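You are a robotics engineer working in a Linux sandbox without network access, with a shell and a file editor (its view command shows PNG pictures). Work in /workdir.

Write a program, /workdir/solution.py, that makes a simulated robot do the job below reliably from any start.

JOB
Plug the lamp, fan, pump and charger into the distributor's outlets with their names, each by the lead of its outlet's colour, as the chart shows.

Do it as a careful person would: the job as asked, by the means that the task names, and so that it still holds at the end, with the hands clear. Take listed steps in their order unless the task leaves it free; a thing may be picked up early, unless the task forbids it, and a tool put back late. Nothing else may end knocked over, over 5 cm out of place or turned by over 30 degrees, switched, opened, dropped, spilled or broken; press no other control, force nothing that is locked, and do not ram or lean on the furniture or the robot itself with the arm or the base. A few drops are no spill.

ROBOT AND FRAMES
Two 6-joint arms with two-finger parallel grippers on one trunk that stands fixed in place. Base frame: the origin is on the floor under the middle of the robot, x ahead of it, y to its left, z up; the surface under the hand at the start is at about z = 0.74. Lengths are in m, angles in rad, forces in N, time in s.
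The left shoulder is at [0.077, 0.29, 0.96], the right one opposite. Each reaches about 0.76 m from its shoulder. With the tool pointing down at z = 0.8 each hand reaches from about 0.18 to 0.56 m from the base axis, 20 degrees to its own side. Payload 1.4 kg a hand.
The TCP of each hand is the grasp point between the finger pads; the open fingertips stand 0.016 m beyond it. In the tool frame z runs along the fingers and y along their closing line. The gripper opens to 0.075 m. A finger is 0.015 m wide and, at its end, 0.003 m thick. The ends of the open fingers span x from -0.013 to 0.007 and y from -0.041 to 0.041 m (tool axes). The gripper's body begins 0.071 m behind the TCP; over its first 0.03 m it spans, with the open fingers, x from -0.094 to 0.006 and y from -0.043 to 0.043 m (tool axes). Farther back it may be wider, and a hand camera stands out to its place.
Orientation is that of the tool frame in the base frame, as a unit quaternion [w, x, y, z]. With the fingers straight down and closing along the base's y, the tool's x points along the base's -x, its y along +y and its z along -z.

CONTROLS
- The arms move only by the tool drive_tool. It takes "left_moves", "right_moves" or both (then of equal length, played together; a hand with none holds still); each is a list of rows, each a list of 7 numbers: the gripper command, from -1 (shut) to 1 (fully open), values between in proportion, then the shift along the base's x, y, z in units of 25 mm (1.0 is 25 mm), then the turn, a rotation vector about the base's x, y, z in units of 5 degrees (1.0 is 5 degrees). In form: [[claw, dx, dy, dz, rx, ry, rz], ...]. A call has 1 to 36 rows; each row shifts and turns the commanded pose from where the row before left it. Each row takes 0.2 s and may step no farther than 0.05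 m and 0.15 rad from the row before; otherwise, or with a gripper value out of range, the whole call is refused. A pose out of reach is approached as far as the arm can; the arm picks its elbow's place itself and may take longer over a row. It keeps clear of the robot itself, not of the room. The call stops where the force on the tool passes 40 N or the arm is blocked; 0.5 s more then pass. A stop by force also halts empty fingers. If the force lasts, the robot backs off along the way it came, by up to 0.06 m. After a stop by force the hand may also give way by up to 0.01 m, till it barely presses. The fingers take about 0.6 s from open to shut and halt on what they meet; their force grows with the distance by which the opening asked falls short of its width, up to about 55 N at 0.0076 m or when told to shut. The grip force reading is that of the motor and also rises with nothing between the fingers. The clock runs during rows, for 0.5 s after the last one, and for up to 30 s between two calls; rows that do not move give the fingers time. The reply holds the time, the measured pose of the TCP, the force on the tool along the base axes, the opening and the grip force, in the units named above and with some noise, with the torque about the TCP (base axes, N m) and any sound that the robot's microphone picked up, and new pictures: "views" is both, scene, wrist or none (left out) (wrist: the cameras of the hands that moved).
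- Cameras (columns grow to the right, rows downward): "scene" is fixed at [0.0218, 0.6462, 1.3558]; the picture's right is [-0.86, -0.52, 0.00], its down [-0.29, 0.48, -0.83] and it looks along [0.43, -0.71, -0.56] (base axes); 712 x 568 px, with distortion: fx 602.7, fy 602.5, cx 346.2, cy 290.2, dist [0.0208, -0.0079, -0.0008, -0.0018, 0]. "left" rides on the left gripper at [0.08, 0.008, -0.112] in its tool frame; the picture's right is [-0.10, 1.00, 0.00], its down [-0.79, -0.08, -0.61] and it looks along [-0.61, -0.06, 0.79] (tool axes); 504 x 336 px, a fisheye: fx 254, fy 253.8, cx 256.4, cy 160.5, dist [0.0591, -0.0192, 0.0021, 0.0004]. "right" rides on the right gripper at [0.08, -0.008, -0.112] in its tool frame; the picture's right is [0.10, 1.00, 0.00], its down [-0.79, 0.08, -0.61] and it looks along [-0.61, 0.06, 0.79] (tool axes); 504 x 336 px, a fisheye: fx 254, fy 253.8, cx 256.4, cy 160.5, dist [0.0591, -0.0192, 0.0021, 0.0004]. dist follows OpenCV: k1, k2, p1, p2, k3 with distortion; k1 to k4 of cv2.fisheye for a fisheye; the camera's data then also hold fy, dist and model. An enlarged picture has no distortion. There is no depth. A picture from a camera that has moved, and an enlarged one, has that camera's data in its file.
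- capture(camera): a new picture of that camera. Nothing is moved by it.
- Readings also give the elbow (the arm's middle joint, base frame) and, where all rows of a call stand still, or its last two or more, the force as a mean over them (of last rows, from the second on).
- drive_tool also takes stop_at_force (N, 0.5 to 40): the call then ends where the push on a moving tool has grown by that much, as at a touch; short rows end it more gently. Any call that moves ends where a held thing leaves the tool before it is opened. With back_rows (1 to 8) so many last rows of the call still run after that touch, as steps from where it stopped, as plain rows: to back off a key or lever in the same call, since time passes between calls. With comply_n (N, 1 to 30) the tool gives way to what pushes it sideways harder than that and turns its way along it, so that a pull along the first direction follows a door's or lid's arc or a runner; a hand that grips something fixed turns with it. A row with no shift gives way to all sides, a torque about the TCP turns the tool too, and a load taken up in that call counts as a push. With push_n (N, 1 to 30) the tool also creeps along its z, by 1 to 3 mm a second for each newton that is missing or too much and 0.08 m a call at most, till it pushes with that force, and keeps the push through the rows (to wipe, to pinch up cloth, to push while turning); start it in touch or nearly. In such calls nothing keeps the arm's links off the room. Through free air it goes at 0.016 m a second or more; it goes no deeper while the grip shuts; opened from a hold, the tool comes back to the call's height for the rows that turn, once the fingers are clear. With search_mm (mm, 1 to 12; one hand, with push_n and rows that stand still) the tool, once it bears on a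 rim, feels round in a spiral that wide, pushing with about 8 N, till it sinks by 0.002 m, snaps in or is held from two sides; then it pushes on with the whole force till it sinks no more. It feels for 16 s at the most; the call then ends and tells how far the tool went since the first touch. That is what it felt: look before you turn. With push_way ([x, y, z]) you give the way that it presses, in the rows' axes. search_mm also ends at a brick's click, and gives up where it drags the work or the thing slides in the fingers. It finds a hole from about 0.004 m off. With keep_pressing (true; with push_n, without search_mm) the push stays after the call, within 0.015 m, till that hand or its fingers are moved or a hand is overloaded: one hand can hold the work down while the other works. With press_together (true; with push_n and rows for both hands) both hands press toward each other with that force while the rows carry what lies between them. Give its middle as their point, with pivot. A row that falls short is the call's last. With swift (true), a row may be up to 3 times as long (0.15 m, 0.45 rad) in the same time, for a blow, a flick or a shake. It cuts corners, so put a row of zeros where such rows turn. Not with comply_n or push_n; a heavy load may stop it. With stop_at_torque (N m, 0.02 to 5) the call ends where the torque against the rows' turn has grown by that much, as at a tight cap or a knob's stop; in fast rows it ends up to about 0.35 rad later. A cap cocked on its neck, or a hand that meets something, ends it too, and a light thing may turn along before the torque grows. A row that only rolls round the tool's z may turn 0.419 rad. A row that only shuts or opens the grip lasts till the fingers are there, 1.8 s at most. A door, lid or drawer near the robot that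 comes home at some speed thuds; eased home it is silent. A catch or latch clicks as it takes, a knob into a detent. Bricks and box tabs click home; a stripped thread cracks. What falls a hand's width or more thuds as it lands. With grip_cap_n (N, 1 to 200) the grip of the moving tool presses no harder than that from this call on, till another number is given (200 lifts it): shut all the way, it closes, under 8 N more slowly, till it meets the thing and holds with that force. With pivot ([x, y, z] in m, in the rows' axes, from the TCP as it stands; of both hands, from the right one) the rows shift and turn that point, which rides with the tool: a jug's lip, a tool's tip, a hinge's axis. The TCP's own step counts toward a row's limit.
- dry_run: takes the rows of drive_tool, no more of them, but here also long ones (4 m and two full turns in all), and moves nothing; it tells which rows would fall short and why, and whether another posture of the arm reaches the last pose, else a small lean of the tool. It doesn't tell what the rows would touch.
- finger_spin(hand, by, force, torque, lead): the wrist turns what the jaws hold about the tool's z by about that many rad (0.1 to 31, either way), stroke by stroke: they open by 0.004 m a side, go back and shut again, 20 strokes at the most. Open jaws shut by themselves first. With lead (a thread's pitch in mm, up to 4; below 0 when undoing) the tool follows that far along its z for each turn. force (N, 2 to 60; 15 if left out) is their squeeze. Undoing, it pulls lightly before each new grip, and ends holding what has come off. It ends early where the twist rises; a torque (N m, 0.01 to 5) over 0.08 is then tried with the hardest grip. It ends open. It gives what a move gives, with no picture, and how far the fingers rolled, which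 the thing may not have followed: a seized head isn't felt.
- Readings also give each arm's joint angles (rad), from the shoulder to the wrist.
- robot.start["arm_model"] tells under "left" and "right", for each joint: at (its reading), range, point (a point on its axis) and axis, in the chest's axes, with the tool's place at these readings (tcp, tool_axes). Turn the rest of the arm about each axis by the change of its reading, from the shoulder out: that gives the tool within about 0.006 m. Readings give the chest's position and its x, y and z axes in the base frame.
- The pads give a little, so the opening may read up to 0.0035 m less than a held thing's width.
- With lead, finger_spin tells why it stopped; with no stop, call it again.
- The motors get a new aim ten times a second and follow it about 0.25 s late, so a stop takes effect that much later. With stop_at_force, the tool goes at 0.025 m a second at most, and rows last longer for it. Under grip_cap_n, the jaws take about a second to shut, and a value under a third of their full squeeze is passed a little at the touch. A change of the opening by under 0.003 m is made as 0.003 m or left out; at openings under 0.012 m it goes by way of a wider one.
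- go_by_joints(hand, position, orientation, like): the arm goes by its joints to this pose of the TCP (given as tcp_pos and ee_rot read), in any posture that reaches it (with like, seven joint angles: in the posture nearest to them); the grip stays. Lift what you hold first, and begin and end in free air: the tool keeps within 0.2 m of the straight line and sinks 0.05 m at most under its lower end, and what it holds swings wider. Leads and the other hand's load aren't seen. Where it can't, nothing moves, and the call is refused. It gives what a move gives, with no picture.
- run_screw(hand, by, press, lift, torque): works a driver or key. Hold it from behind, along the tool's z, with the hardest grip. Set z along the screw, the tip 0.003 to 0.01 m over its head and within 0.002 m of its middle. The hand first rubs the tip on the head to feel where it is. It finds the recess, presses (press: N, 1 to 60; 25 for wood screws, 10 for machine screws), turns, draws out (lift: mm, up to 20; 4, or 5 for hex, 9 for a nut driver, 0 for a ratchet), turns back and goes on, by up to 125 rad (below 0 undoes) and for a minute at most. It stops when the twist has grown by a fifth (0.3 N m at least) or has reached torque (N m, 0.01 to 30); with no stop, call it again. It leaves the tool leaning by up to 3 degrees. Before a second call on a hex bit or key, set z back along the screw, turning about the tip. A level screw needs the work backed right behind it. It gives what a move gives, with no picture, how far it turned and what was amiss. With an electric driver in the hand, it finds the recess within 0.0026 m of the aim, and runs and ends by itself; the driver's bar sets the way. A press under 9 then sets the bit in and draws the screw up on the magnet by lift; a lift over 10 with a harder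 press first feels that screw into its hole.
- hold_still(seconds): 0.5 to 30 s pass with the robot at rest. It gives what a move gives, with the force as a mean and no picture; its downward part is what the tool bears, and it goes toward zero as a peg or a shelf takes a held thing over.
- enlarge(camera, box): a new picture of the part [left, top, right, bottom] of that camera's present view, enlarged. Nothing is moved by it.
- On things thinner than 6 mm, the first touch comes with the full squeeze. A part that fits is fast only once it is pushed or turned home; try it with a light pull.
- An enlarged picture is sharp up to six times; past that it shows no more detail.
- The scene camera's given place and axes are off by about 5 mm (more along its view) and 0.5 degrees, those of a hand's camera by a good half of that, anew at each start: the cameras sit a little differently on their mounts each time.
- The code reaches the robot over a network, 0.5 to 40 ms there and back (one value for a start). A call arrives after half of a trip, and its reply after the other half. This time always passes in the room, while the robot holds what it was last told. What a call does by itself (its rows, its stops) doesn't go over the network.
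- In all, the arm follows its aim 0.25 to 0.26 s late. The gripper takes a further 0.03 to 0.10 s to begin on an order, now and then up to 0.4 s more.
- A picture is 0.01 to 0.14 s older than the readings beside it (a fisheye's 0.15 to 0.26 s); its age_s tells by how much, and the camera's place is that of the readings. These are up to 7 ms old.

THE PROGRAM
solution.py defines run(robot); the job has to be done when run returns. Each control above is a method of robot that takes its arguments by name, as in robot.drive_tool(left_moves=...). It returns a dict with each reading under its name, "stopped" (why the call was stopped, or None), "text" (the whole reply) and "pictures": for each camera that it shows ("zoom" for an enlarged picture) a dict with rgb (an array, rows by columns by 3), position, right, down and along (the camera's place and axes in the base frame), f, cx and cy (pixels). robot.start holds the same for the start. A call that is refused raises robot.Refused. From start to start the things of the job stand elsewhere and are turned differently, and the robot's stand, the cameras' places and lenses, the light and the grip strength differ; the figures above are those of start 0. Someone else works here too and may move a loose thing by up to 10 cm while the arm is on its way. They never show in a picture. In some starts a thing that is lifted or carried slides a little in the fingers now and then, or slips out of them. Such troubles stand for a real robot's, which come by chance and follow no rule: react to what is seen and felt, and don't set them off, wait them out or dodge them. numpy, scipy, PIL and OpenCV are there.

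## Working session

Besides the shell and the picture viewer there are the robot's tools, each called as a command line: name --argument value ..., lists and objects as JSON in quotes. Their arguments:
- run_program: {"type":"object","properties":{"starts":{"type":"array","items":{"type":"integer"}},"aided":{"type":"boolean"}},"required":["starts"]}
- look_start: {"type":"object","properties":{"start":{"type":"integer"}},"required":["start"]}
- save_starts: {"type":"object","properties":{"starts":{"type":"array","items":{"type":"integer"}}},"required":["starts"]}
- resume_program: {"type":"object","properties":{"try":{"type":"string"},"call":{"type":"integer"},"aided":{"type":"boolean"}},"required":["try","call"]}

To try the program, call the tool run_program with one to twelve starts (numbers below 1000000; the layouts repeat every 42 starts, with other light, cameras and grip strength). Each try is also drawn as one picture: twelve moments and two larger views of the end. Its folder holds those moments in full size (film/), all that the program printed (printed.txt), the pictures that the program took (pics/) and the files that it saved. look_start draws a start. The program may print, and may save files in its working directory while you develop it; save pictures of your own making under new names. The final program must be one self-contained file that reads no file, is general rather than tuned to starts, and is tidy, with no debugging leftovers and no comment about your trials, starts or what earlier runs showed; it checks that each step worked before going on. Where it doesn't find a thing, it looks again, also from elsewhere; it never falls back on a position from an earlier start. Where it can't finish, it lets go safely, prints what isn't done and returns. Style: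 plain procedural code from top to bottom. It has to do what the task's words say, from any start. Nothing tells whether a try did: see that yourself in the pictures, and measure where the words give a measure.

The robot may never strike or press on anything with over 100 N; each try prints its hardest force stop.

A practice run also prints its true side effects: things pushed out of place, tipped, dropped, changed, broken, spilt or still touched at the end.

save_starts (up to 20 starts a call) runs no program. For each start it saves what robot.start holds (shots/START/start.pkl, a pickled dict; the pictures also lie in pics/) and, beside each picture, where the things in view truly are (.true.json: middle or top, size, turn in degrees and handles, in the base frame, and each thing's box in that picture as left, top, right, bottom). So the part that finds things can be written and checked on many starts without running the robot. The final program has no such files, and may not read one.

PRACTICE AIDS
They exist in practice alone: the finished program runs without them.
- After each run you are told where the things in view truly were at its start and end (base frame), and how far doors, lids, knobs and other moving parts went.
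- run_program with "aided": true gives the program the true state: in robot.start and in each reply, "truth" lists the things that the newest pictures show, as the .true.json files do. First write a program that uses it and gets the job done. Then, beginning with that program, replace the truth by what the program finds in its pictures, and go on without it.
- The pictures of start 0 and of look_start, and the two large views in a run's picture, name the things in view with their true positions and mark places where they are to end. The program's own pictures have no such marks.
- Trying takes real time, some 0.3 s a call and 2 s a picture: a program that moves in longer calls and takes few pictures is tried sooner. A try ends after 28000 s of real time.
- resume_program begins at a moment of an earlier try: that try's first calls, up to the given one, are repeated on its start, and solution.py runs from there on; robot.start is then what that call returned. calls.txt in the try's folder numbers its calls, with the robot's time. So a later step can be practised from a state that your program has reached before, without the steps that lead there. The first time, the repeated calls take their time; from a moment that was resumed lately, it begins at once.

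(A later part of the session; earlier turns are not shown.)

```bash
cd /workdir && cat src/e_plugs.py src/f_plan.py
```

```text
# ---------------------------------------------------------------- seeing plugs

def plug_shapes():
    """Surface points of a plug's rounded body and of its cord sleeve."""
    ways = np.array([way for way in itertools.product(range(-2, 3), repeat=3) if max(map(abs, way)) == 2], float)
    ways /= np.linalg.norm(ways, axis=1, keepdims=True)
    inner = np.array([BODY_FRONT, HALF_WIDTH, HALF_WIDTH]) - 0.003
    body = [corner * inner + 0.003 * way for corner in np.array(list(itertools.product((-1, 1), repeat=3)))
            for way in ways if (corner * way >= 0).all()]
    sleeve = [[x, radius * np.cos(angle), radius * np.sin(angle)]
              for x, radius in ((-BODY_FRONT, 0.005), (-0.026, 0.0029)) for angle in np.arange(16) * np.pi / 8]
    return np.array(body), np.array(sleeve)


PLUG_SHAPES = plug_shapes()


def plug_outline(pic, plug):
    """Points of the plug (its own axes) that form its outline in the picture, their normals, and pixels per mm."""
    hulls = []
    for shape in PLUG_SHAPES:
        uv = project(pic, pic["camera"], apply(plug, shape)).astype(np.float32)
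        order = cv2.convexHull(uv, returnPoints=False)[:, 0]
        hulls.append((shape[order], uv[order]))
    per_mm = pic["f"] / np.linalg.norm(plug[:3, 3] - pic["camera"][:3, 3]) / 1000
    points, normals = [], []
    for (shape, uv), (_, other_hull) in zip(hulls, hulls[::-1]):
        side = np.roll(uv, -1, 0) - uv
        length = np.linalg.norm(side, axis=1)
        ends = np.cumsum(length)
        for place in np.linspace(0, ends[-1], int(min(ends[-1] / max(per_mm, 1.0), 200)), endpoint=False):
            i = int(np.searchsorted(ends, place, side="right"))
            share = 1 - (ends[i] - place) / length[i]
            point = shape[i] + share * (shape[(i + 1) % len(shape)] - shape[i])
            covered = cv2.pointPolygonTest(other_hull, tuple(map(float, uv[i] + share * side[i])), True) > -per_mm
            if not covered and point[0] > -0.025:
                normal = np.array([-side[i, 1], side[i, 0]]) / length[i]
                points.append(point)
                normals.append(normal * np.sign(normal @ (uv.mean(0) - uv[i])))
    return np.array(points).reshape(-1, 3), np.array(normals).reshape(-1, 2), per_mm


def find_outline(pic, plug, colour, reach_mm, held):
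    """Looks across the plug's expected outline for where its colour ends."""
    points, normal, per_mm = plug_outline(pic, plug)
    if held:
        clear_of_fingers = (abs(points[:, 1]) < 0.0055) | (points[:, 0] < -0.011)
        points, normal = points[clear_of_fingers], normal[clear_of_fingers]
    if len(points) < 8:
        return points[:0], normal[:0], normal[:0], per_mm, 1
    uv = project(pic, pic["camera"], apply(plug, points))
    reach = max(2.0, reach_mm * per_mm)
    offsets = np.arange(-reach - 2, reach + 2.01, 0.5)
    across = uv[:, None] + offsets[None, :, None] * normal[:, None]
    along = np.stack([-normal[:, 1], normal[:, 0]], 1)
    tint = np.array([[.5, .5, -1], [-.5, -.5, 1], [1, -.7, -.3], [-.5, 1, -.5]], np.float32)[colour]
    image = pic["rgb"].astype(np.float32) @ tint
    value = sum(sample(image, across + k * along[:, None]) for k in (-1, 0, 1)) / 3
    hue = sample(np.ascontiguousarray(pic["maps"][..., colour]), across)
    strength = (value[:, 6:-2] - value[:, 2:-6]) * (0.2 + ramp(hue[:, 8:] - hue[:, :-8], 0.0, 0.3))
    offset, index, found = peak_offsets(strength, offsets[4:-4], reach)
    found &= (strength[np.arange(len(uv)), index] > 7) & ((uv > 3) & (uv < np.array(image.shape[::-1]) - 4)).all(1)
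    return points[found], (uv + offset[:, None] * normal)[found], normal[found], per_mm, len(uv)


def fit_plug(pic, colour, plug, spread, held=False):
    """Lays the plug's outline on the picture, from a pose that is known to within spread (the plug's own axes).

    Gives the pose and the share of the outline that fits.
    """
    axes = np.kron(np.eye(2), plug[:3, :3])
    cov, change = axes @ np.diag(spread) ** 2 @ axes.T, REST
    for reach in (4, 2, 1, 0.7):
        points, uv, normal, per_mm, count = find_outline(pic, nudged(plug, change), colour, reach, held)

        def misses(guess):
            off = project(pic, pic["camera"], apply(nudged(plug, guess), points)) - uv
            return (off * normal).sum(1) / np.hypot(0.5, 0.12 * per_mm)

        change, _, miss = robust_fit(misses, change, REST, cov, 1.2 + 2.5 * (reach - 0.7))
    return nudged(plug, change), (abs(miss) < 2).sum() / count


def without(pic, plugs):
    """The picture's four colour maps, with these plugs blanked out."""
    maps = pic["maps"][..., :4].copy()
    for plug in plugs:
        uv = project(pic, pic["camera"], apply(plug, np.concatenate(PLUG_SHAPES) * [1.05, 1.25, 1.25]))
        cv2.fillConvexPoly(maps, cv2.convexHull(np.rint(np.clip(uv, -5e3, 5e3)).astype(np.int32)), (0, 0, 0, 0))
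    return maps


def colour_share(pic, colour, plug, middle=0.0, length=0.024, width=0.006):
    """How much of a stretch along the plug's axis shows its colour; of the body, if none is given."""
    points = np.array([[[middle + x * length, y * width, 0] for x in np.linspace(-0.5, 0.5, 13) for y in (-0.5, 0, 0.5)]])
    return float(sample(pic["maps"], project(pic, pic["camera"], apply(plug, points)))[..., colour].mean())


def clearance(plug):
    """How high the plug's lowest point is above the table."""
    return apply(plug, np.r_[PLUG_SHAPES[0], [[PIN_TIP, 0, -0.002]]])[:, 2].min()


def fit_loose(pic, colour, place, heading, attitudes):
    """Fits a plug that lies on the table, either way round and at each roll and pitch. Gives the best pose and its fit."""
    ray, fits = place - pic["camera"][:3, 3], []
    for count, (roll, pitch) in enumerate(attitudes):
        for flip in (0, np.pi):
            guess = frame(turn([0, 0, heading + flip]) @ turn([0, pitch, 0]) @ turn([roll, 0, 0]), place)
            pose, share = fit_plug(pic, colour, shifted(guess, *(-ray * clearance(guess) / ray[2])),
                                   [0.15, 0.08, 0.2, 0.005, 0.005, 0.002])
            cord, ahead = (colour_share(pic, colour, pose, x, 0.006, 0.002) for x in (-0.028, 0.029))
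            afloat = ramp(abs(clearance(pose)), 0.004, 0.01)
            fits.append((pose, share + 0.2 * (cord - ahead - 1 - afloat) - 0.04 * abs(roll) - 0.1 * pitch))
        if max(fit for _, fit in fits) > 0.75 - 0.05 * count:
            break
    return max(fits, key=lambda fit: fit[1])


def fit_held(pic, colour, expected):
    """Fits a plug that is in the fingers. One view hardly tells how far off it is, so that stays as expected."""
    spread = [0.015, 0.07, 0.012, 0.002, 0.002, 0.002]
    pose, share = fit_plug(pic, colour, expected, spread, held=True)
    if share < 0.68:
        ray, side = sight_line(pic, expected), expected[:3, 1]
        seeds = [nudged(expected, np.r_[pitch * side, aside * side + up * np.cross(ray, side)])
                 for pitch, aside, up in itertools.product((-0.3, -0.15, 0, 0.15, 0.3), (-0.003, 0, 0.003), (-0.005, 0, 0.005))]
        best = max((fit_plug(pic, colour, seed, spread, held=True) for seed in seeds), key=lambda fit: fit[1])[0]
        refit = fit_plug(pic, colour, shifted(best, *(ray * (ray @ (expected - best)[:3, 3]))), spread, held=True)
        if refit[1] > share + 0.1:
            return refit
    return pose, share


def plug_parts(x, y):
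    """A plug's body and sleeve seen from above, with no colour beside or before it; each part with its weight."""
    return ((1, (abs(x) < 0.015) & (y < 0.006)), (0.25, (abs(x + 0.024) < 0.006) & (y < 0.003)),
            (-0.25, (abs(x - 0.026) < 0.005) & (y < 0.005)), (-0.4, (abs(x) < 0.012) & (abs(y - 0.014) < 0.003)))


def cord_parts(x, y):
    return (1, (abs(x) < 0.012) & (y < 0.0015)), (-1, (abs(x) < 0.012) & (abs(y - 0.008) < 0.003))


def scan(job, pic, colour, parts, near):
    """Matches a shape against the table's plan, all over or near a pose. Gives the places, their scores and headings."""
    cell, headings = 0.002, np.arange(24) * np.pi / 12
    region = (-0.27, 0.16, -0.41, 0.56) if near is None else np.repeat(near[:2, 3], 2) + [-0.06, 0.06, -0.06, 0.06]
    xs, ys = np.meshgrid(np.arange(*region[:2], cell), np.arange(*region[2:], cell), indexing="ij")
    places = np.stack([xs, ys, np.full_like(xs, HALF_WIDTH if parts is plug_parts else 0.003)], -1)
    maps = without(pic, [seated_pose(socket) for socket in job["sockets"] if socket["done"]])
    plan = sample(np.ascontiguousarray(maps[..., colour]), project(pic, pic["camera"], places))
    plan[(xs > 0.03) & (abs(ys) < 0.33) | (xs > 0) & (abs(ys) < 0.09)] = 0
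    a, b = np.meshgrid(*[np.arange(-16, 17) * cell] * 2, indexing="ij")
    scores = []
    for cos, sin in zip(np.cos(headings), np.sin(headings)):
        template = sum(weight * part / part.sum() for weight, part in parts(a * cos + b * sin, abs(b * cos - a * sin)))
        scores.append(cv2.filter2D(plan, -1, template.astype(np.float32), borderType=cv2.BORDER_CONSTANT))
    best = np.max(scores, 0)
    if near is not None:
        best[np.hypot(xs - near[0, 3], ys - near[1, 3]) > 0.025] = 0
    return places, best, headings[np.argmax(scores, 0)]


def find_cord(job, pic, colour, near=None):
    """Straight stretches of a lead's cord in a located picture, each given both ways round as if it were a plug."""
    places, best, headings = scan(job, pic, colour, cord_parts, near)
    found = []
    while best.max() > 0.5:
        at = np.unravel_index(best.argmax(), best.shape)
        found += [{"colour": colour, "pose": level_pose([*places[at][:2], GRIP_DEPTH], headings[at] + flip),
                   "fit": float(best[at]), "cord": True} for flip in (0, np.pi)]
        best[np.linalg.norm(places - places[at], axis=2) < 0.012] = 0
    return found


def find_plugs(job, pic, colour, near=None):
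    """What may be loose plugs of one colour in a located picture: on the whole table, or near one pose."""
    attitudes = [(roll, pitch) for pitch in ((0,) if near is None else (0, 0.5, 1)) for roll in (0, 0.55, -0.55)]
    places, best, headings = scan(job, pic, colour, plug_parts, near)
    found = []
    for _ in range(8):
        at = np.unravel_index(best.argmax(), best.shape)
        if best[at] < 0.35:
            break
        pose, fit = fit_loose(pic, colour, places[at], headings[at], attitudes)
        shown = colour_share(pic, colour, pose)
        log(job, f"      {COLOURS[colour]} score {best[at]:.2f} at {brief(pose)} fit {fit:.2f} fill {shown:.2f}", 2)
        best[np.linalg.norm(places - places[at], axis=2) < 0.012] = 0
        if fit > 0.2 and shown > 0.4:
            found.append({"colour": colour, "pose": pose, "fit": fit, "shown": shown, "cord": False})
        if fit > 0.5:
            local = apply(inverse(pose), places)
            best[(abs(local[..., 0]) < 0.03) & (abs(local[..., 1]) < 0.011)] = 0
    return found


def survey_poses(hand, round_):
    """Places to look down on the table from, the best first; later rounds look from elsewhere."""
    side = 1 if hand == "left" else -1
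    x, y, heading = ((-0.18, 0.17, 0), (-0.1, 0.08, 30), (-0.12, 0.27, -35), (-0.2, 0.08, -20))[round_ % 4]
    return [tool_pose([x + dx, (y + dy) * side, 0.2], np.radians(heading) * side, lean)
            for dx, dy, lean in ((0, 0, -0.05), (0, 0, 0.1), (0.05, 0, 0.1), (0, -0.08, 0.1), (-0.05, -0.08, 0.3),
                                 (0.05, 0.08, 0.1), (-0.1, -0.15, 0.3))]


def open_sockets(job, colour):
    return [socket for socket in job["sockets"] if socket["colour"] == colour and not socket["done"]]


def misses_at(job, colour, pose):
    """The earlier moves that came to nothing with a plug of this colour near this place."""
    return [move for move in job["misses"] if move["plug"]["colour"] == colour and distance(move["plug"]["pose"], pose) < 0.025]


def loose_plugs(job, pics):
    """The likeliest plugs, as many of each colour as are not plugged in. A close view counts while the plug lies there."""
    seen = []
    for pic, colour in itertools.product(pics, range(4)):
        if open_sockets(job, colour):
            seen += [dict(plug, rank=plug["fit"] + plug["shown"] - distance(plug["pose"], pic["camera"]))
                     for plug in find_plugs(job, pic, colour)]
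    for close_up in job["close_ups"]:
        again = [plug for plug in seen if plug["colour"] == close_up["colour"] and distance(plug["pose"], close_up["pose"]) < 0.012]
        best = max(again, key=lambda plug: plug["rank"], default=None)
        if best and (best["fit"] < 0.55 or abs(np.sin(heading_of(best["pose"]) - heading_of(close_up["pose"]))) < 0.15):
            best.update(close_up, rank=best["rank"] + 0.3)
    loose = []
    for plug in sorted(seen, key=lambda p: 0.15 * len(misses_at(job, p["colour"], p["pose"])) - p["rank"]):
        same = [p for p in loose if p["colour"] == plug["colour"]]
        overlaps = any((abs(apply(inverse(p["pose"]), plug["pose"][:3, 3])[:2]) < (0.028, 0.011)).all() for p in same)
        if len(same) < len(open_sockets(job, plug["colour"])) and not overlaps:
            loose.append(plug)
    return loose


def lost_colours(job, loose):
    """The leads that are begun, but whose other plug is not plainly seen or has been missed again and again."""
    return [colour for colour in range(4) if len(open_sockets(job, colour)) == 1 and not any(
        plug["colour"] == colour and plug["fit"] > 0.45 and len(misses_at(job, colour, plug["pose"])) < 4 for plug in loose)]


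def survey(job):
    """Looks over the table with both hands, and from other places too if a plug is lost. Gives the plugs and the pictures."""
    pics = []
    for extra in range(3):
        for hand in sorted(HANDS, key=lambda h: job[h]["parked"]):
            set_opening(job, hand, 0.005)
            poses = [pose for pose in survey_poses(hand, job["setbacks"] + extra) if posture(job, hand, pose, True) is not None]
            if poses and travel(job, hand, poses[0], views="wrist"):
                pics.append(look(job, hand)[0])
        loose = loose_plugs(job, pics)
        log(job, "survey " + " ".join(f"{COLOURS[p['colour']][0]}({p['pose'][0, 3]:.3f},{p['pose'][1, 3]:.3f},{np.degrees(heading_of(p['pose'])):.0f},{p['fit']:.2f},{p['shown']:.2f})" for p in loose))
        if not lost_colours(job, loose):
            break
    return loose, pics


# ---------------------------------------------------------------- choosing what to do next

def grasp_pose(plug, style):
    """The tool's pose with its fingertips on both sides of the plug or of its lead."""
    pitch = -np.arcsin(plug[2, 0]) * (abs(plug[2, 0]) > 0.2)
    rot = (turn([0, 0, heading_of(plug)]) @ turn([0, pitch, 0]) @ turn([style["roll"], 0, 0])
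           @ tool_pose([0, 0, 0], style["twist"], style["lean"])[:3, :3])
    return frame(rot, apply(plug, [style["along"], 0, 0]) - [0, 0, GRIP_DEPTH] - rot @ FINGERTIP)


def least_opening(style):
    return 0.0204 + 0.024 * abs(np.sin(style["twist"])) + 0.012 * abs(style["roll"])


def by_lead(style):
    return style["along"] < -0.02


def style_cost(style):
    return (2 * abs(np.sin(style["twist"])) + 2 * abs(style["lean"] - USUAL["lean"]) + 2.5 * abs(style["roll"])
            + (np.cos(style["twist"]) < 0) - 40 * style["along"] * by_lead(style))


def styles(twists, leans, rolls, alongs):
    return sorted((dict(zip(USUAL, values)) for values in itertools.product(twists, leans, rolls, alongs)), key=style_cost)


def can_grasp(job, hand, plug, style):
    tool = grasp_pose(plug, style)
    return (not collides(job, tool, least_opening(style) + 0.004, 0.003)
            and all(posture(job, hand, shifted(tool, z=z), True) is not None for z in (0, HOVER)))


def hold_for(lean):
    """A plug's pose in the tool's axes when it is taken for plugging in."""
    return inverse(grasp_pose(np.eye(4), dict(USUAL, lean=lean)))


def before(socket, held, x, y=0.0, z=0.0):
    """The tool's pose that puts the held plug's middle at x on the socket's axis."""
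    return shifted(seated_pose(socket), x + BODY_FRONT, y, z) @ inverse(held)


def joint_give(job, hand, joints, held):
    """How far each joint's aim has to lead it for the pin to push into a socket with one newton."""
    pose, jacobian = forward(job[hand], joints)
    way = job["bench"][0, :3]
    return jacobian.T @ np.r_[np.cross(pose[:3, :3] @ apply(held, [PIN_TIP, 0, 0]), way), way] / STIFFNESS


def can_insert(job, hand, socket, held, planning=False):
    seated = before(socket, held, -BODY_FRONT)
    joints = posture(job, hand, seated, planning, ease=0.055)
    if (joints is None or collides(job, seated, 0.014, 0.004 if planning else -0.003)
            or posture(job, hand, before(socket, held, STAND_OFF, z=0.05), planning) is None):
        return False
    pushing = joints + (26 if planning else 20) * joint_give(job, hand, joints, held)
    return bool(((pushing > job[hand]["range"][:, 0]) & (pushing < job[hand]["range"][:, 1])).all())


def roll_for(job, hand, socket, held, planning=False):
    """The least roll about the round pin with which the hand can push a plug into the socket, or None."""
    return next((roll for roll in (0, 0.2, -0.2, 0.4, -0.4, 0.55, -0.55)
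                 if can_insert(job, hand, dict(socket, roll=roll), held, planning)), None)


def ways_in(job):
    """The hands, leans and rolls with which each open socket can be reached."""
    ways = [{"hand": hand, "socket": socket, "lean": lean, "roll": roll_for(job, hand, socket, hold_for(lean), True)}
            for socket in job["sockets"] if not socket["done"] for hand in HANDS for lean in (0.45, 0.55, 0.35)]
    return [way for way in ways if way["roll"] is not None]


def clutter(views, pose, xs, ys):
    """How much of a patch of the table, given in a pose's own axes, lies under leads."""
    flat = level_pose([*pose[:2, 3], 0.004], heading_of(pose))
    points = apply(flat, [[[x, y, 0] for x in xs for y in ys]])
    return max(float(sample(maps, project(pic, pic["camera"], points)).max(2).mean()) for pic, maps in views)


def buries(job, colour, loose):
    """How far this lead, once plugged in, would hang over the loose plugs of the others."""
    left, right = sorted(s["y"] for s in job["sockets"] if s["colour"] == colour)
    arc = np.linspace(0, np.pi, 30)
    lead = np.stack([-0.03 - 0.12 * abs(np.sin(arc)) ** 0.5, (left + right) / 2 + (left - right) / 2 * np.cos(arc)], 1)
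    return sum(ramp(np.linalg.norm(lead - p["pose"][:2, 3], axis=1).min(), 0.07, 0.03) for p in loose if p["colour"] != colour)


def mate_cost(job, plug, mate, socket):
    """What speaks against this first end: the lead gets a twist, or the other end is left among the boxes.

    A lead stays untwisted if its two plugs keep their sides and the one with the longer way goes first.
    """
    side = 1 if socket["y"] == max(s["y"] for s in open_sockets(job, plug["colour"])) else -1
    crossed = side * apply(inverse(plug["pose"]), mate["pose"][:3, 3])[1] > 0
    passing = ramp(side * mate["pose"][1, 0], 0.2, 0.7)
    return crossed + 1.5 * passing + 60 * max(mate["pose"][0, 3] + 0.03, 0) + 0.7 * ramp(mate["pose"][0, 3], -0.09, -0.03)


def direct_moves(job, plug, mate, ways):
    """The ways to take a plug straight to a socket, each with its cost."""
    moves, found = [], {}
    for way in ways:
        hand, socket, lean = way["hand"], way["socket"], way["lean"]
        if socket["colour"] != plug["colour"]:
            continue
        if (hand, lean) not in found:
            found[hand, lean] = next((style for style in styles((0, 0.2, -0.2, 0.4, -0.4), [lean], (0, 0.3, -0.3), [USUAL["along"]])
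                                      if can_grasp(job, hand, plug["pose"], style)), None)
        style = found[hand, lean]
        if style:
            cost = (style_cost(style) + 2 * abs(way["roll"]) + 0.5 * abs(socket["y"] - 0.25 * job[hand]["side"])
                    + 0.5 * min(socket["failures"].count(hand), 3) + (mate_cost(job, plug, mate, socket) if mate else 0))
            moves.append({"cost": cost, "hand": hand, "plug": plug, "style": style, "socket": socket, "roll": way["roll"]})
    return moves


def relay_moves(job, plug, pics):
    """The ways to pick a plug up, by its body or by its lead, only to lay it down better; each with its cost."""
    leans, twists, rolls = (0.45, 0.15, -0.2), np.array([0, 0.3, -0.3]), (0, 0.3, -0.3, 0.5, -0.5)
    alongs = [x for x in (-0.032, -0.05) if any(colour_share(pic, plug["colour"], plug["pose"], x, 0.008, 0.008) > 0.3 for pic in pics)]
    kinds = (styles(twists, leans, rolls, [USUAL["along"]]), styles(np.pi + twists, leans, rolls, [0]),
             styles(np.r_[twists, np.pi + twists], leans, rolls[:3], alongs))
    moves = []
    for hand, kind in itertools.product(HANDS, kinds):
        style = next((style for style in kind if can_grasp(job, hand, plug["pose"], style)), None)
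        if style:
            moves.append({"cost": 2.2 + 0.5 * style_cost(style) + abs(plug["pose"][1, 3] - 0.25 * job[hand]["side"]),
                          "hand": hand, "plug": plug, "style": style, "socket": None})
    return moves


def haul_moves(job, colour, pics):
    """The way to take a lead by its cord, as far as can be from its seated end, so as to draw a lost plug out."""
    anchor, views = anchor_of(job, colour), [(pic, np.delete(pic["maps"][..., :4], colour, 2)) for pic in pics]

    def cost(stretch):
        crowded = clutter(views, stretch["pose"], np.arange(-0.01, 0.011, 0.002), np.arange(-0.014, 0.015, 0.002))
        return 3 * crowded + len(misses_at(job, colour, stretch["pose"])) - 10 * distance(stretch["pose"], anchor)

    for stretch in sorted((stretch for pic in pics for stretch in find_cord(job, pic, colour)), key=cost):
        for hand, style in itertools.product(HANDS, styles([0], (0.45, 0.15), [0], [0])):
            if distance(stretch["pose"], anchor) > 0.12 and can_grasp(job, hand, stretch["pose"], style):
                return [{"cost": cost(stretch), "hand": hand, "plug": stretch, "style": style, "socket": None}]
    return []


def alike(a, b):
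    return (a["hand"] == b["hand"] and by_lead(a["style"]) == by_lead(b["style"])
            and abs(a["style"]["twist"] - b["style"]["twist"]) < 1)


def choose_move(job, loose, pics):
    """The cheapest move: a lead that is begun comes first, and so does a plug that lies free and is plain to see."""
    moves, ways = [], ways_in(job)
    for colour in lost_colours(job, loose):
        hauls = sum(miss["plug"]["cord"] and miss["plug"]["colour"] == colour for miss in job["misses"])
        moves += [dict(move, cost=1.5 * hauls - 0.5) for move in haul_moves(job, colour, pics)]
    for plug in loose:
        mate = next((p for p in loose if p is not plug and p["colour"] == plug["colour"]), None)
        views = [(pic, without(pic, [plug["pose"]])) for pic in pics]
        crowded = clutter(views, plug["pose"], np.arange(-0.016, 0.006, 0.002), np.r_[0.011:0.02:0.002, -0.019:-0.01:0.002])
        misses = misses_at(job, plug["colour"], plug["pose"])
        cost = 3 * crowded + 2 * (1 - plug["shown"]) + 3 * ramp(plug["fit"], 0.55, 0.3) + 0.5 * len(misses)
        cost += 2 * buries(job, plug["colour"], loose) if len(open_sockets(job, plug["colour"])) == 2 else -4
        direct = direct_moves(job, plug, mate, ways)
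        for move in direct + (relay_moves(job, plug, pics) if misses or not direct else []):
            moves.append(dict(move, cost=move["cost"] + cost + 1.5 * sum(alike(move, miss) for miss in misses)))
    return min(moves, key=lambda move: move["cost"], default=None)


def spot_cost(job, plug, spot):
    """For a plug: near its socket and turned so that its cord lies easy. For a cord: far from where it lay."""
    anchor, moved = anchor_of(job, plug["colour"]), distance(spot, plug["pose"])
    if plug["cord"]:
        return np.inf if distance(spot, anchor) > distance(plug["pose"], anchor) else 8 * abs(moved - 0.2)
    if anchor is not None and not 0.1 < distance(spot, anchor) < 0.3:
        return np.inf
    easy = 0 if anchor is None else 0.8 * np.sign(spot[1, 3] - anchor[1, 3])
    return (3 * min(abs(spot[1, 3] - socket["y"]) for socket in open_sockets(job, plug["colour"])) + 0.5 * moved
            + 0.4 * abs(heading_of(spot) - easy) + len(misses_at(job, plug["colour"], spot)))


def choose_spot(job, move, loose, pics):
    """A free place to lay down what is held, from which a hand can take the plug to a socket."""
    plug, hand = move["plug"], move["hand"]
    ways = [way for way in ways_in(job) if way["socket"]["colour"] == plug["colour"] and way["lean"] == USUAL["lean"]]
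    takers = {way["hand"] for way in ways if abs(way["roll"]) == min(abs(w["roll"]) for w in ways)}
    views = [(pic, without(pic, [plug["pose"]])) for pic in pics]
    headings = np.arange(-4, 5) * 0.4 + heading_of(plug["pose"]) * plug["cord"]
    spots = []
    for x, y, heading in itertools.product((-0.08, -0.11, -0.14), np.arange(-0.33, 0.34, 0.03), headings):
        spot = level_pose([x, y, HALF_WIDTH], heading)
        cost = spot_cost(job, plug, spot) + 3 * abs(x + 0.11)
        if cost < np.inf and all(distance(spot, other_plug["pose"]) > 0.055 for other_plug in loose if other_plug is not plug):
            spots.append((cost + 6 * clutter(views, spot, np.arange(-0.03, 0.031, 0.005), np.arange(-0.028, 0.03, 0.004)), spot))
    fallback = None
    for _, spot in sorted(spots, key=lambda item: item[0]):
        if can_grasp(job, hand, spot, move["style"]):
            nearby = [nudged(spot, np.array([0, 0, 0.25, 0, 0.02, 0]) * side) for side in (-1, 1)]
            if plug["cord"] or any(all(can_grasp(job, taker, pose, USUAL) for pose in nearby) for taker in takers):
                return spot
            if fallback is None or abs(spot[1, 3]) + abs(heading_of(spot)) < abs(fallback[1, 3]) + abs(heading_of(fallback)):
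                fallback = spot
    return fallback
```

```bash
cd /workdir && cat src/g_handle.py src/h_main.py src/z_debug.py build.sh m.sh s.sh
```

```text
# ---------------------------------------------------------------- picking plugs up and laying them down

def around(pose, reach):
    return apply(pose, [[x, y, 0] for x in (-reach, reach) for y in (-reach, reach)])


def sight_loose(job, hand, plug):
    """Looks closely at a plug or cord on the table. Gives it as now seen (None if it is gone), the picture and the hand's error."""
    pose = plug["pose"]
    zoom, error = look(job, hand, around(pose, 0.036))
    found = [p for p in (find_cord if plug["cord"] else find_plugs)(job, zoom, plug["colour"], pose) if p["fit"] > 0.35]
    seen = max(found, key=lambda p: p["fit"] - 20 * distance(p["pose"], pose) + p["cord"] * p["pose"][:3, 0] @ pose[:3, 0],
               default=None)
    job["close_ups"] = [p for p in job["close_ups"] if distance(p["pose"], pose) > 0.012]
    if seen and not seen["cord"]:
        job["close_ups"].append(seen)
    log(job, f"   close-up {brief(seen['pose']) + ' fit %.2f' % seen['fit'] if seen else None} {true_plug(job, plug)}")
    return seen, zoom, error


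def choose_grip(job, move, plug, pic):
    """The grasp and opening that keep the fingers off other leads. A crowded or missed plug is taken higher up."""
    views, grips, style = [(pic, without(pic, [plug["pose"]]))], [], move["style"]
    for slide, opening, aside in itertools.product((0, -0.003, 0.004), (0.036, 0.03, 0.025, 0.021), (0, -0.003, 0.003)):
        tool = grasp_pose(plug["pose"], dict(style, along=style["along"] + slide))
        tool = shifted(tool, *(np.cross([0, 0, 1], plug["pose"][:3, 0]) * aside - tool[:3, 1] * job[move["hand"]]["middle"]))
        if opening - 2 * abs(aside) < least_opening(style) or collides(job, tool, opening, 0):
            continue
        xs = np.arange(-0.009, 0.0091, 0.0015) + style["along"] + slide
        swept = sum(clutter(views, plug["pose"], xs, side * np.arange(0.009, opening / 2 + side * aside + 0.005, 0.001))
                    * (opening / 2 + side * aside - 0.004) for side in (-1, 1))
        cost = swept + 0.03 * abs(slide) + 0.03 * abs(least_opening(style) + 0.009 - opening) + 0.05 * abs(aside)
        grips.append((cost, swept, opening, tool))
    if not grips:
        return None, None
    _, swept, opening, tool = min(grips, key=lambda grip: grip[0])
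    higher = ((swept > 0.001) + len(misses_at(job, plug["colour"], plug["pose"])) // 2) % 2 and not (plug["cord"] or by_lead(style))
    log(job, f"   grip swept {swept * 1e3:.1f} opening {opening} higher {higher}")
    return shifted(tool, z=0.004 * higher), opening


def close_on(job, hand, tool, error):
    """Lowers the open fingers to the tool pose and shuts them. Tells whether they got there."""
    if not settle(job, hand, reading_for(job, shifted(tool, z=0.018), error), 0.001):
        return False
    for share in (1, 0.8):
        miss = difference(reading_for(job, tool, error), read_pose(job, hand))
        if np.linalg.norm(miss[3:]) > 0.0035 and not glide(job, hand, nudged(job[hand]["command"], share * miss), 0.008, rest=1):
            return False
    log(job, f"   down miss {np.round(difference(reading_for(job, tool, error), read_pose(job, hand))[3:] * 1e3, 1)}")
    set_opening(job, hand, 0)
    drive(job, hand, [], rest=4)
    log(job, f"   shut {job['reply'][hand + '_grip_width']}")
    return True


def let_go(job, hand, opening=0.026, back=0.0, **options):
    """Opens the fingers a little and draws the hand up."""
    set_opening(job, hand, opening)
    drive(job, hand, [], rest=3)
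    start = job[hand]["command"]
    rise = max(TABLE_Z + 0.11 - read_pose(job, hand)[2, 3], 0.03)
    glide(job, hand, start @ level_pose([-0.01, 0, -0.028], 0), 0.012, rest=0)
    glide(job, hand, shifted(start, *(-back * job["bench"][0, :2]), rise), 0.025, **options)


def pick(job, move):
    """Takes the plug off the table. Gives its expected pose in the tool's axes, or None with the hand empty."""
    hand, plug = move["hand"], move["plug"]
    set_opening(job, hand, 0.03)
    if not travel(job, hand, shifted(grasp_pose(plug["pose"], move["style"]), z=HOVER), views="wrist"):
        return None
    for height in (0.03, None):
        seen, zoom, error = sight_loose(job, hand, plug)
        tool, opening = choose_grip(job, move, seen, zoom) if seen else (None, None)
        if tool is None or seen["pose"][:3, 0] @ plug["pose"][:3, 0] < 0.7 or posture(job, hand, tool) is None:
            glide(job, hand, shifted(job[hand]["command"], z=0.04), rest=0)
            return None
        plug = seen
        set_opening(job, hand, opening)
        if height:
            miss = difference(reading_for(job, shifted(tool, z=height), error), read_pose(job, hand))
            glide(job, hand, nudged(job[hand]["command"], miss), 0.015, views="wrist")
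    job["close_ups"] = [p for p in job["close_ups"] if p is not plug]
    if close_on(job, hand, tool, error) and holds(job, hand, cord=not move["socket"]):
        tool = true_pose(job, hand, error)
        over_the_boxes = 0.07 * ramp(plug["pose"][0, 3], -0.05, -0.02)
        glide(job, hand, shifted(job[hand]["command"], z=HOVER + 0.01 + over_the_boxes), 0.015, rest=0)
    if not holds(job, hand, cord=not move["socket"]):
        let_go(job, hand, opening)
        return None
    return inverse(tool) @ plug["pose"]


def lay_down(job, move, spot):
    """Lays the held plug on the table and lets go; with no spot, or none within reach, where it was taken."""
    hand = move["hand"]
    for place in ([] if spot is None else [spot]) + [move["plug"]["pose"]]:
        tool = grasp_pose(place, move["style"])
        if holds(job, hand, cord=True) and carry(job, move, place, shifted(tool, z=HOVER), views="wrist"):
            goal = reading_for(job, shifted(tool, z=0.002), look(job, hand)[1])
            glide(job, hand, nudged(job[hand]["command"], difference(goal, read_pose(job, hand))), 0.012)
            break
    let_go(job, hand, 0.03)


# ---------------------------------------------------------------- plugging in

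def squared(held, middle):
    """The pose in the tool's axes that a plug takes between shut fingers."""
    along = held[:3, 0] * [1, 0, 1] / np.linalg.norm(held[[0, 2], 0])
    return frame(np.array([along, [0, 1, 0], np.cross(along, [0, 1, 0])]).T, [held[0, 3], middle, held[2, 3]])


def sight_held(job, hand, socket, held, too_far):
    """Looks at the plug in the fingers, whose pin was last felt to be so much less far ahead than it looked.

    Gives the plug's pose in the tool's axes (None if it is not there) and the hand's error.
    """
    plug = true_pose(job, hand, present_error(job, hand)) @ held
    zoom, error = look(job, hand, np.r_[around(plug, 0.028), [[0.02, socket["y"], TOP_Z]]])
    tool = true_pose(job, hand, error)
    expected = tool @ squared(held, job[hand]["middle"])
    ray = sight_line(zoom, expected)
    pose, share = fit_held(zoom, socket["colour"], shifted(expected, *(-too_far * ray / ray[0])))
    log(job, f"   held {brief(pose)} share {share:.2f} change {np.round(difference(inverse(expected) @ pose, np.eye(4)) * [57, 57, 57, 1e3, 1e3, 1e3], 1)} {true_plug(job, dict(colour=socket['colour'], pose=pose))}")
    if share < 0.4 or colour_share(zoom, socket["colour"], pose) < 0.4:
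        return None, error
    held = inverse(tool) @ pose
    job[hand]["middle"] = held[1, 3]
    return held, error


def advance(job, hand, aim, held):
    """How far the pin reads beyond where the aim puts it, along the socket."""
    pin = apply(held, [PIN_TIP, 0, 0])
    return job["bench"][0, :3] @ (apply(read_pose(job, hand), pin) - apply(aim, pin))


def press(job, hand, aim, slack, held, forces):
    """Pushes the pin along the socket with these forces in turn, the soft joints led so that the plug stays level."""
    arm = job[hand]
    level = shifted(aim, *(job["bench"][0, :3] * advance(job, hand, aim, held)))
    joints = solve_joints(arm, level, read_joints(job, hand))
    give = joint_give(job, hand, joints, held)
    drive(job, hand, [nudged(forward(arm, joints + force * give)[0], slack) for force in forces], rest=1)
    log(job, f"   press {max(forces)}->{forces[-1]} depth {advance(job, hand, aim, held) * 1e3:.1f} off {np.round(difference(read_pose(job, hand), aim) * [57, 57, 57, 1e3, 1e3, 1e3], 1)} F {job['reply'][hand + '_force']} snap {'snap' in job['reply']['text']}")
    return advance(job, hand, aim, held)


def push_home(job, hand, aim, slack, held, peaks):
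    """Pushes harder each time until the plug snaps in, and eases off. Tells whether it snapped, and how deep it sits."""
    for peak in peaks:
        press(job, hand, aim, slack, held, [*np.linspace(12, peak, 4), peak, *np.linspace(peak - 5, 4, 4)])
        snapped, stopped = "snap" in job["reply"]["text"], job["reply"]["stopped"]
        if stopped and advance(job, hand, aim, held) < -0.005:
            return False, -np.inf
        if stopped:
            press(job, hand, aim, slack, held, [4, 8, 10, 6])
        if snapped or not holds(job, hand):
            break
    return snapped, press(job, hand, aim, slack, held, [2, 0])


def enter(job, hand, socket, held, error, offset):
    """Brings the pin to the socket, feels whether it sinks in, and if so pushes it home.

    Tells whether it is in and, if it met the socket's rim, how much later than expected.
    """
    arm = job[hand]
    if not settle(job, hand, reading_for(job, before(socket, held, -0.037, *offset), error), 0.001, 0.01):
        return False, 0
    error = look(job, hand, around(seated_pose(socket), 0.03))[1]
    slack = None
    for x in (-0.034, -0.031, -0.029, -0.026, -0.023):
        goal = reading_for(job, before(socket, held, x, *offset), error)
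        if x > -0.028:
            glide(job, hand, shifted(arm["command"], *(job["bench"][0, :3] * 0.003)), rest=1)
        else:
            glide(job, hand, nudged(arm["command"], 0.8 * difference(goal, read_pose(job, hand))), rest=1)
            slack = difference(arm["command"], read_pose(job, hand))
        log(job, f"   near {x} miss {np.round(difference(read_pose(job, hand), goal) * [57, 57, 57, 1e3, 1e3, 1e3], 1)}")
    aim = reading_for(job, before(socket, held, -PIN_TIP, *offset), error)
    touch = press(job, hand, aim, slack, held, [1, 2])
    press(job, hand, aim, slack, held, [3.5, 5])
    depth = press(job, hand, aim, slack, held, [7, 9])
    if depth - touch < 0.0033:
        press(job, hand, aim, slack, held, [5, 2, 0])
        return False, np.clip(touch - 0.0015, -0.006, 0.008)
    snapped, depth = push_home(job, hand, aim, slack, held, (24, 28, 31))
    return snapped or depth - touch > 0.006, 0


def insert(job, move, held):
    """Carries the plug to the socket and pushes it in. Tells whether it went in; if not, it is held clear or lost."""
    hand, socket = move["hand"], move["socket"]
    held = squared(held, job[hand]["middle"])
    above = before(socket, held, STAND_OFF, z=0.05)
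    if not carry(job, move, above @ held, above, rest=0):
        return False
    error, too_far = present_error(job, hand), 0
    for offset in ((0, 0), (0, 0), (0, 0.0025), (0, -0.0025), (0.002, 0.001), (-0.002, 0.001)):
        settle(job, hand, reading_for(job, before(socket, held, STAND_OFF), error), 0.01, 0.012)
        if not holds(job, hand):
            return False
        held, error = sight_held(job, hand, socket, held, too_far)
        if held is None or not can_insert(job, hand, socket, held):
            log(job, f"   CANNOT insert {held is None}")
            break
        went_in, too_far = enter(job, hand, socket, held, error, offset)
        if went_in:
            return True
    glide(job, hand, shifted(job[hand]["command"], *(-0.03 * job["bench"][0, :3])), 0.012, rest=0)
    glide(job, hand, shifted(job[hand]["command"], z=0.05), rest=0)
    return False


def sight_socket(job, hand, socket):
    """Looks closely at a socket. Gives the pose of the plug that sits in it, or None, and the hand's error."""
    zoom, error = look(job, hand, around(seated_pose(socket), 0.03))
    fits = [fit_plug(zoom, socket["colour"], shifted(seated_pose(socket), x=out), [0.3, 0.02, 0.02, 0.003, 0.0004, 0.0004])
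            for out in (0, -0.005)]
    pose, share = max(fits, key=lambda fit: fit[1])
    log(job, f"   socket {socket['y']} {brief(pose)} share {share:.2f} fill {colour_share(zoom, socket['colour'], pose):.2f} {true_plug(job, dict(colour=socket['colour'], pose=pose))}")
    if share < 0.45:
        pose = seated_pose(socket)
    return (pose if colour_share(zoom, socket["colour"], pose) > (0.5 if share >= 0.45 else 0.85) else None), error


def confirm(job, hand, socket):
    """With the hand above the socket: sees whether its plug is in, and presses once more on one that stands out."""
    plug, error = sight_socket(job, hand, socket)
    if plug is None or plug[0, 3] > -BODY_FRONT - 0.0013:
        return plug is not None
    log(job, "   REPRESS")
    held = squared(hold_for(USUAL["lean"]), job[hand]["middle"])
    tool = before(socket, held, plug[0, 3])
    set_opening(job, hand, 0.026)
    settle(job, hand, reading_for(job, shifted(tool, z=0.04), error), 0.003)
    if close_on(job, hand, tool, error) and holds(job, hand):
        aim = read_pose(job, hand)
        push_home(job, hand, aim, difference(job[hand]["command"], aim), held, [24])
    let_go(job, hand, back=0.03, views="wrist")
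    plug = sight_socket(job, hand, socket)[0]
    return plug is not None and plug[0, 3] > -BODY_FRONT - 0.004


# ---------------------------------------------------------------- the job

def make_move(job, move, loose, pics):
    """Picks a plug up, then plugs it in or lays it down. Tells whether it could be picked up."""
    hand, socket = move["hand"], move["socket"]
    log(job, f"MOVE {hand} {COLOURS[move['plug']['colour']]}{'-CORD' * move['plug']['cord']} {brief(move['plug']['pose'])} -> {socket and socket['y']} style {np.round(list(move['style'].values()), 3).tolist()} roll {move.get('roll')} cost {move['cost']:.2f}")
    held = pick(job, move)
    if held is not None and socket:
        socket["roll"] = move["roll"]
        if insert(job, move, held):
            let_go(job, hand, back=0.03, views="wrist")
            socket["done"] = confirm(job, hand, socket)
        if socket["done"]:
            return True
        socket["failures"].append(hand)
    job["misses"].append(move)
    if held is not None:
        spot = choose_spot(job, move, loose, pics) if holds(job, hand, cord=True) else None
        log(job, f"   spot {spot is not None and brief(spot)}")
        lay_down(job, move, spot)
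    return held is not None


def check_sockets(job):
    """Looks at every socket once more, since handling one lead can tug at another."""
    for socket in sorted(job["sockets"], key=lambda s: s["y"]):
        held = hold_for(USUAL["lean"])
        rolls = [(abs(roll), abs(socket["y"] - 0.25 * job[hand]["side"]), hand, roll)
                 for hand in HANDS if (roll := roll_for(job, hand, socket, held)) is not None]
        if rolls:
            hand, roll = min(rolls)[2:]
            set_opening(job, hand, 0.026)
            if travel(job, hand, before(dict(socket, roll=roll), held, -0.046, z=0.065), views="wrist"):
                socket["done"] = confirm(job, hand, socket)


def plug_in_all(job):
    for _ in range(45):
        loose, pics = survey(job)
        move = choose_move(job, loose, pics)
        fruitless = move is None or not make_move(job, move, loose, pics)
        job["setbacks"] += fruitless
        if all(socket["done"] for socket in job["sockets"]) or (fruitless and job["setbacks"] % 8 == 0):
            check_sockets(job)
        if all(socket["done"] for socket in job["sockets"]) or job["setbacks"] >= 24:
            return


def run(robot):
    job = {"robot": robot, "reply": robot.start, "bench": shifted(np.eye(4), -1, 0, -TABLE_Z),
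           "sockets": [], "misses": [], "close_ups": [], "setbacks": 0}
    job.update({hand: arm_from_start(robot.start, hand) for hand in HANDS})
    if not (find_station(job) and read_labels(job)):
        print("Not done: the distributor and the labels could not be made out, so nothing is plugged in.")
    else:
        plug_in_all(job)
    for hand in HANDS:
        park(job, hand)
    for socket in job["sockets"]:
        if not socket["done"]:
            print(f"Not done: the {COLOURS[socket['colour']]} lead is not plugged into its {socket['kind']}.")


import pickle, time, os, traceback
SHOTS = []
def true_plugs(job):
    return [t for t in job["reply"].get("truth") or [] if "plug" in t["name"]]
def log(job, what, level=1):
    if isinstance(what, str):
        with open("log.txt", "a") as f:
            f.write(f"{job['reply']['time']:6.1f} {what}\n")
        return
    if isinstance(what, list):
        keep = []
        for p in what:
            q = {k: v for k, v in p.items() if k not in ("maps", "rgb")}
            q["png"] = cv2.imencode(".png", p["rgb"])[1]
            keep.append(q)
        with open("log.pkl", "ab") as f:
            pickle.dump(dict(time=job["reply"]["time"], pics=keep, truth=job["reply"].get("truth"), bench=job["bench"],
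                             sockets=[dict(s) for s in job.get("sockets", [])],
                             reply={k: v for k, v in job["reply"].items() if k not in ("pictures", "truth")}), f)
def brief(p):
    return f"({p[0,3]*1e3:.1f},{p[1,3]*1e3:.1f},{p[2,3]*1e3:.1f} h{np.degrees(heading_of(p)):.1f} p{np.degrees(np.arcsin(p[2,0])):.1f})"
def true_plug(job, plug):
    ts = [t for t in job["reply"].get("truth") or [] if t["name"] == COLOURS[plug["colour"]] + " plug"]
    if not ts: return ""
    t = min(ts, key=lambda t: np.linalg.norm(apply(job["bench"], t["centre"]) - plug["pose"][:3, 3]))
    return f"TRUE {t['centre']} yaw {t['yaw']} tilt {t.get('tilt')}"
#!/bin/bash
cd /workdir
if [ "$1" = final ]; then cat src/[a-h]_*.py | grep -v '^ *log(' > solution.py; else cat src/[a-h]_*.py src/z_debug.py > solution.py; fi
python3 -m pyflakes solution.py 2>/dev/null; python3 -c "import ast;ast.parse(open('solution.py').read())"; wc -l solution.py
#!/bin/bash
# moves and troubles only
for r in "$@"; do echo "== $r"; grep -E "MOVE|spot|STOP|SETTLE|RESYNC|CATCH|HIGH|CANNOT|REPRESS|press 5->0|shut 0\.0(0|$|1[4-9]|2)|close-up None|snap False.*XX|press (28|31)|labels|ERROR" /workdir/runs/$r/log.txt | sed -E 's/ TRUE.*//; s/ off \[[^]]*\]//; s/0\.45, 0\.0, -0\.008\]/]/; s/\[0\.0, \]//; s/([0-9]+)\.[0-9]+( h| p|,[-0-9])/\1\2/g; s/ +/ /g; s/ style//; s/ roll (0|None) / /; s/ p[-0-9.]*\)/)/; s/MOVE //; s/ \[\[.*//; s/: stopped in row/ row/; s/; the commanded.*//; s/ cost / c/' | cut -c1-140; done
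#!/bin/bash
# compact log
grep -v "score\|locate\|near -\|press [259]->\|press 2->0\|grip swept 0.0\|down miss\|shut 0.01[23]\|press 24.0.*True\|press 10->" /workdir/runs/$1/log.txt | sed -E 's/ TRUE.*//; s/ off \[[^]]*\]//; s/,1.00\)/)/g; s/0\.45, 0\.0, -0\.008\]/]/; s/\[0\.0, \]//; s/([0-9]+)\.[0-9]([,) ])/\1\2/g; s/ +/ /g; s/ style//; s/ roll (0|None) / /; s/ fill 1.00//; s/ p-?0\)/)/; s/ change.*//' | cut -c1-${2:-160}
```

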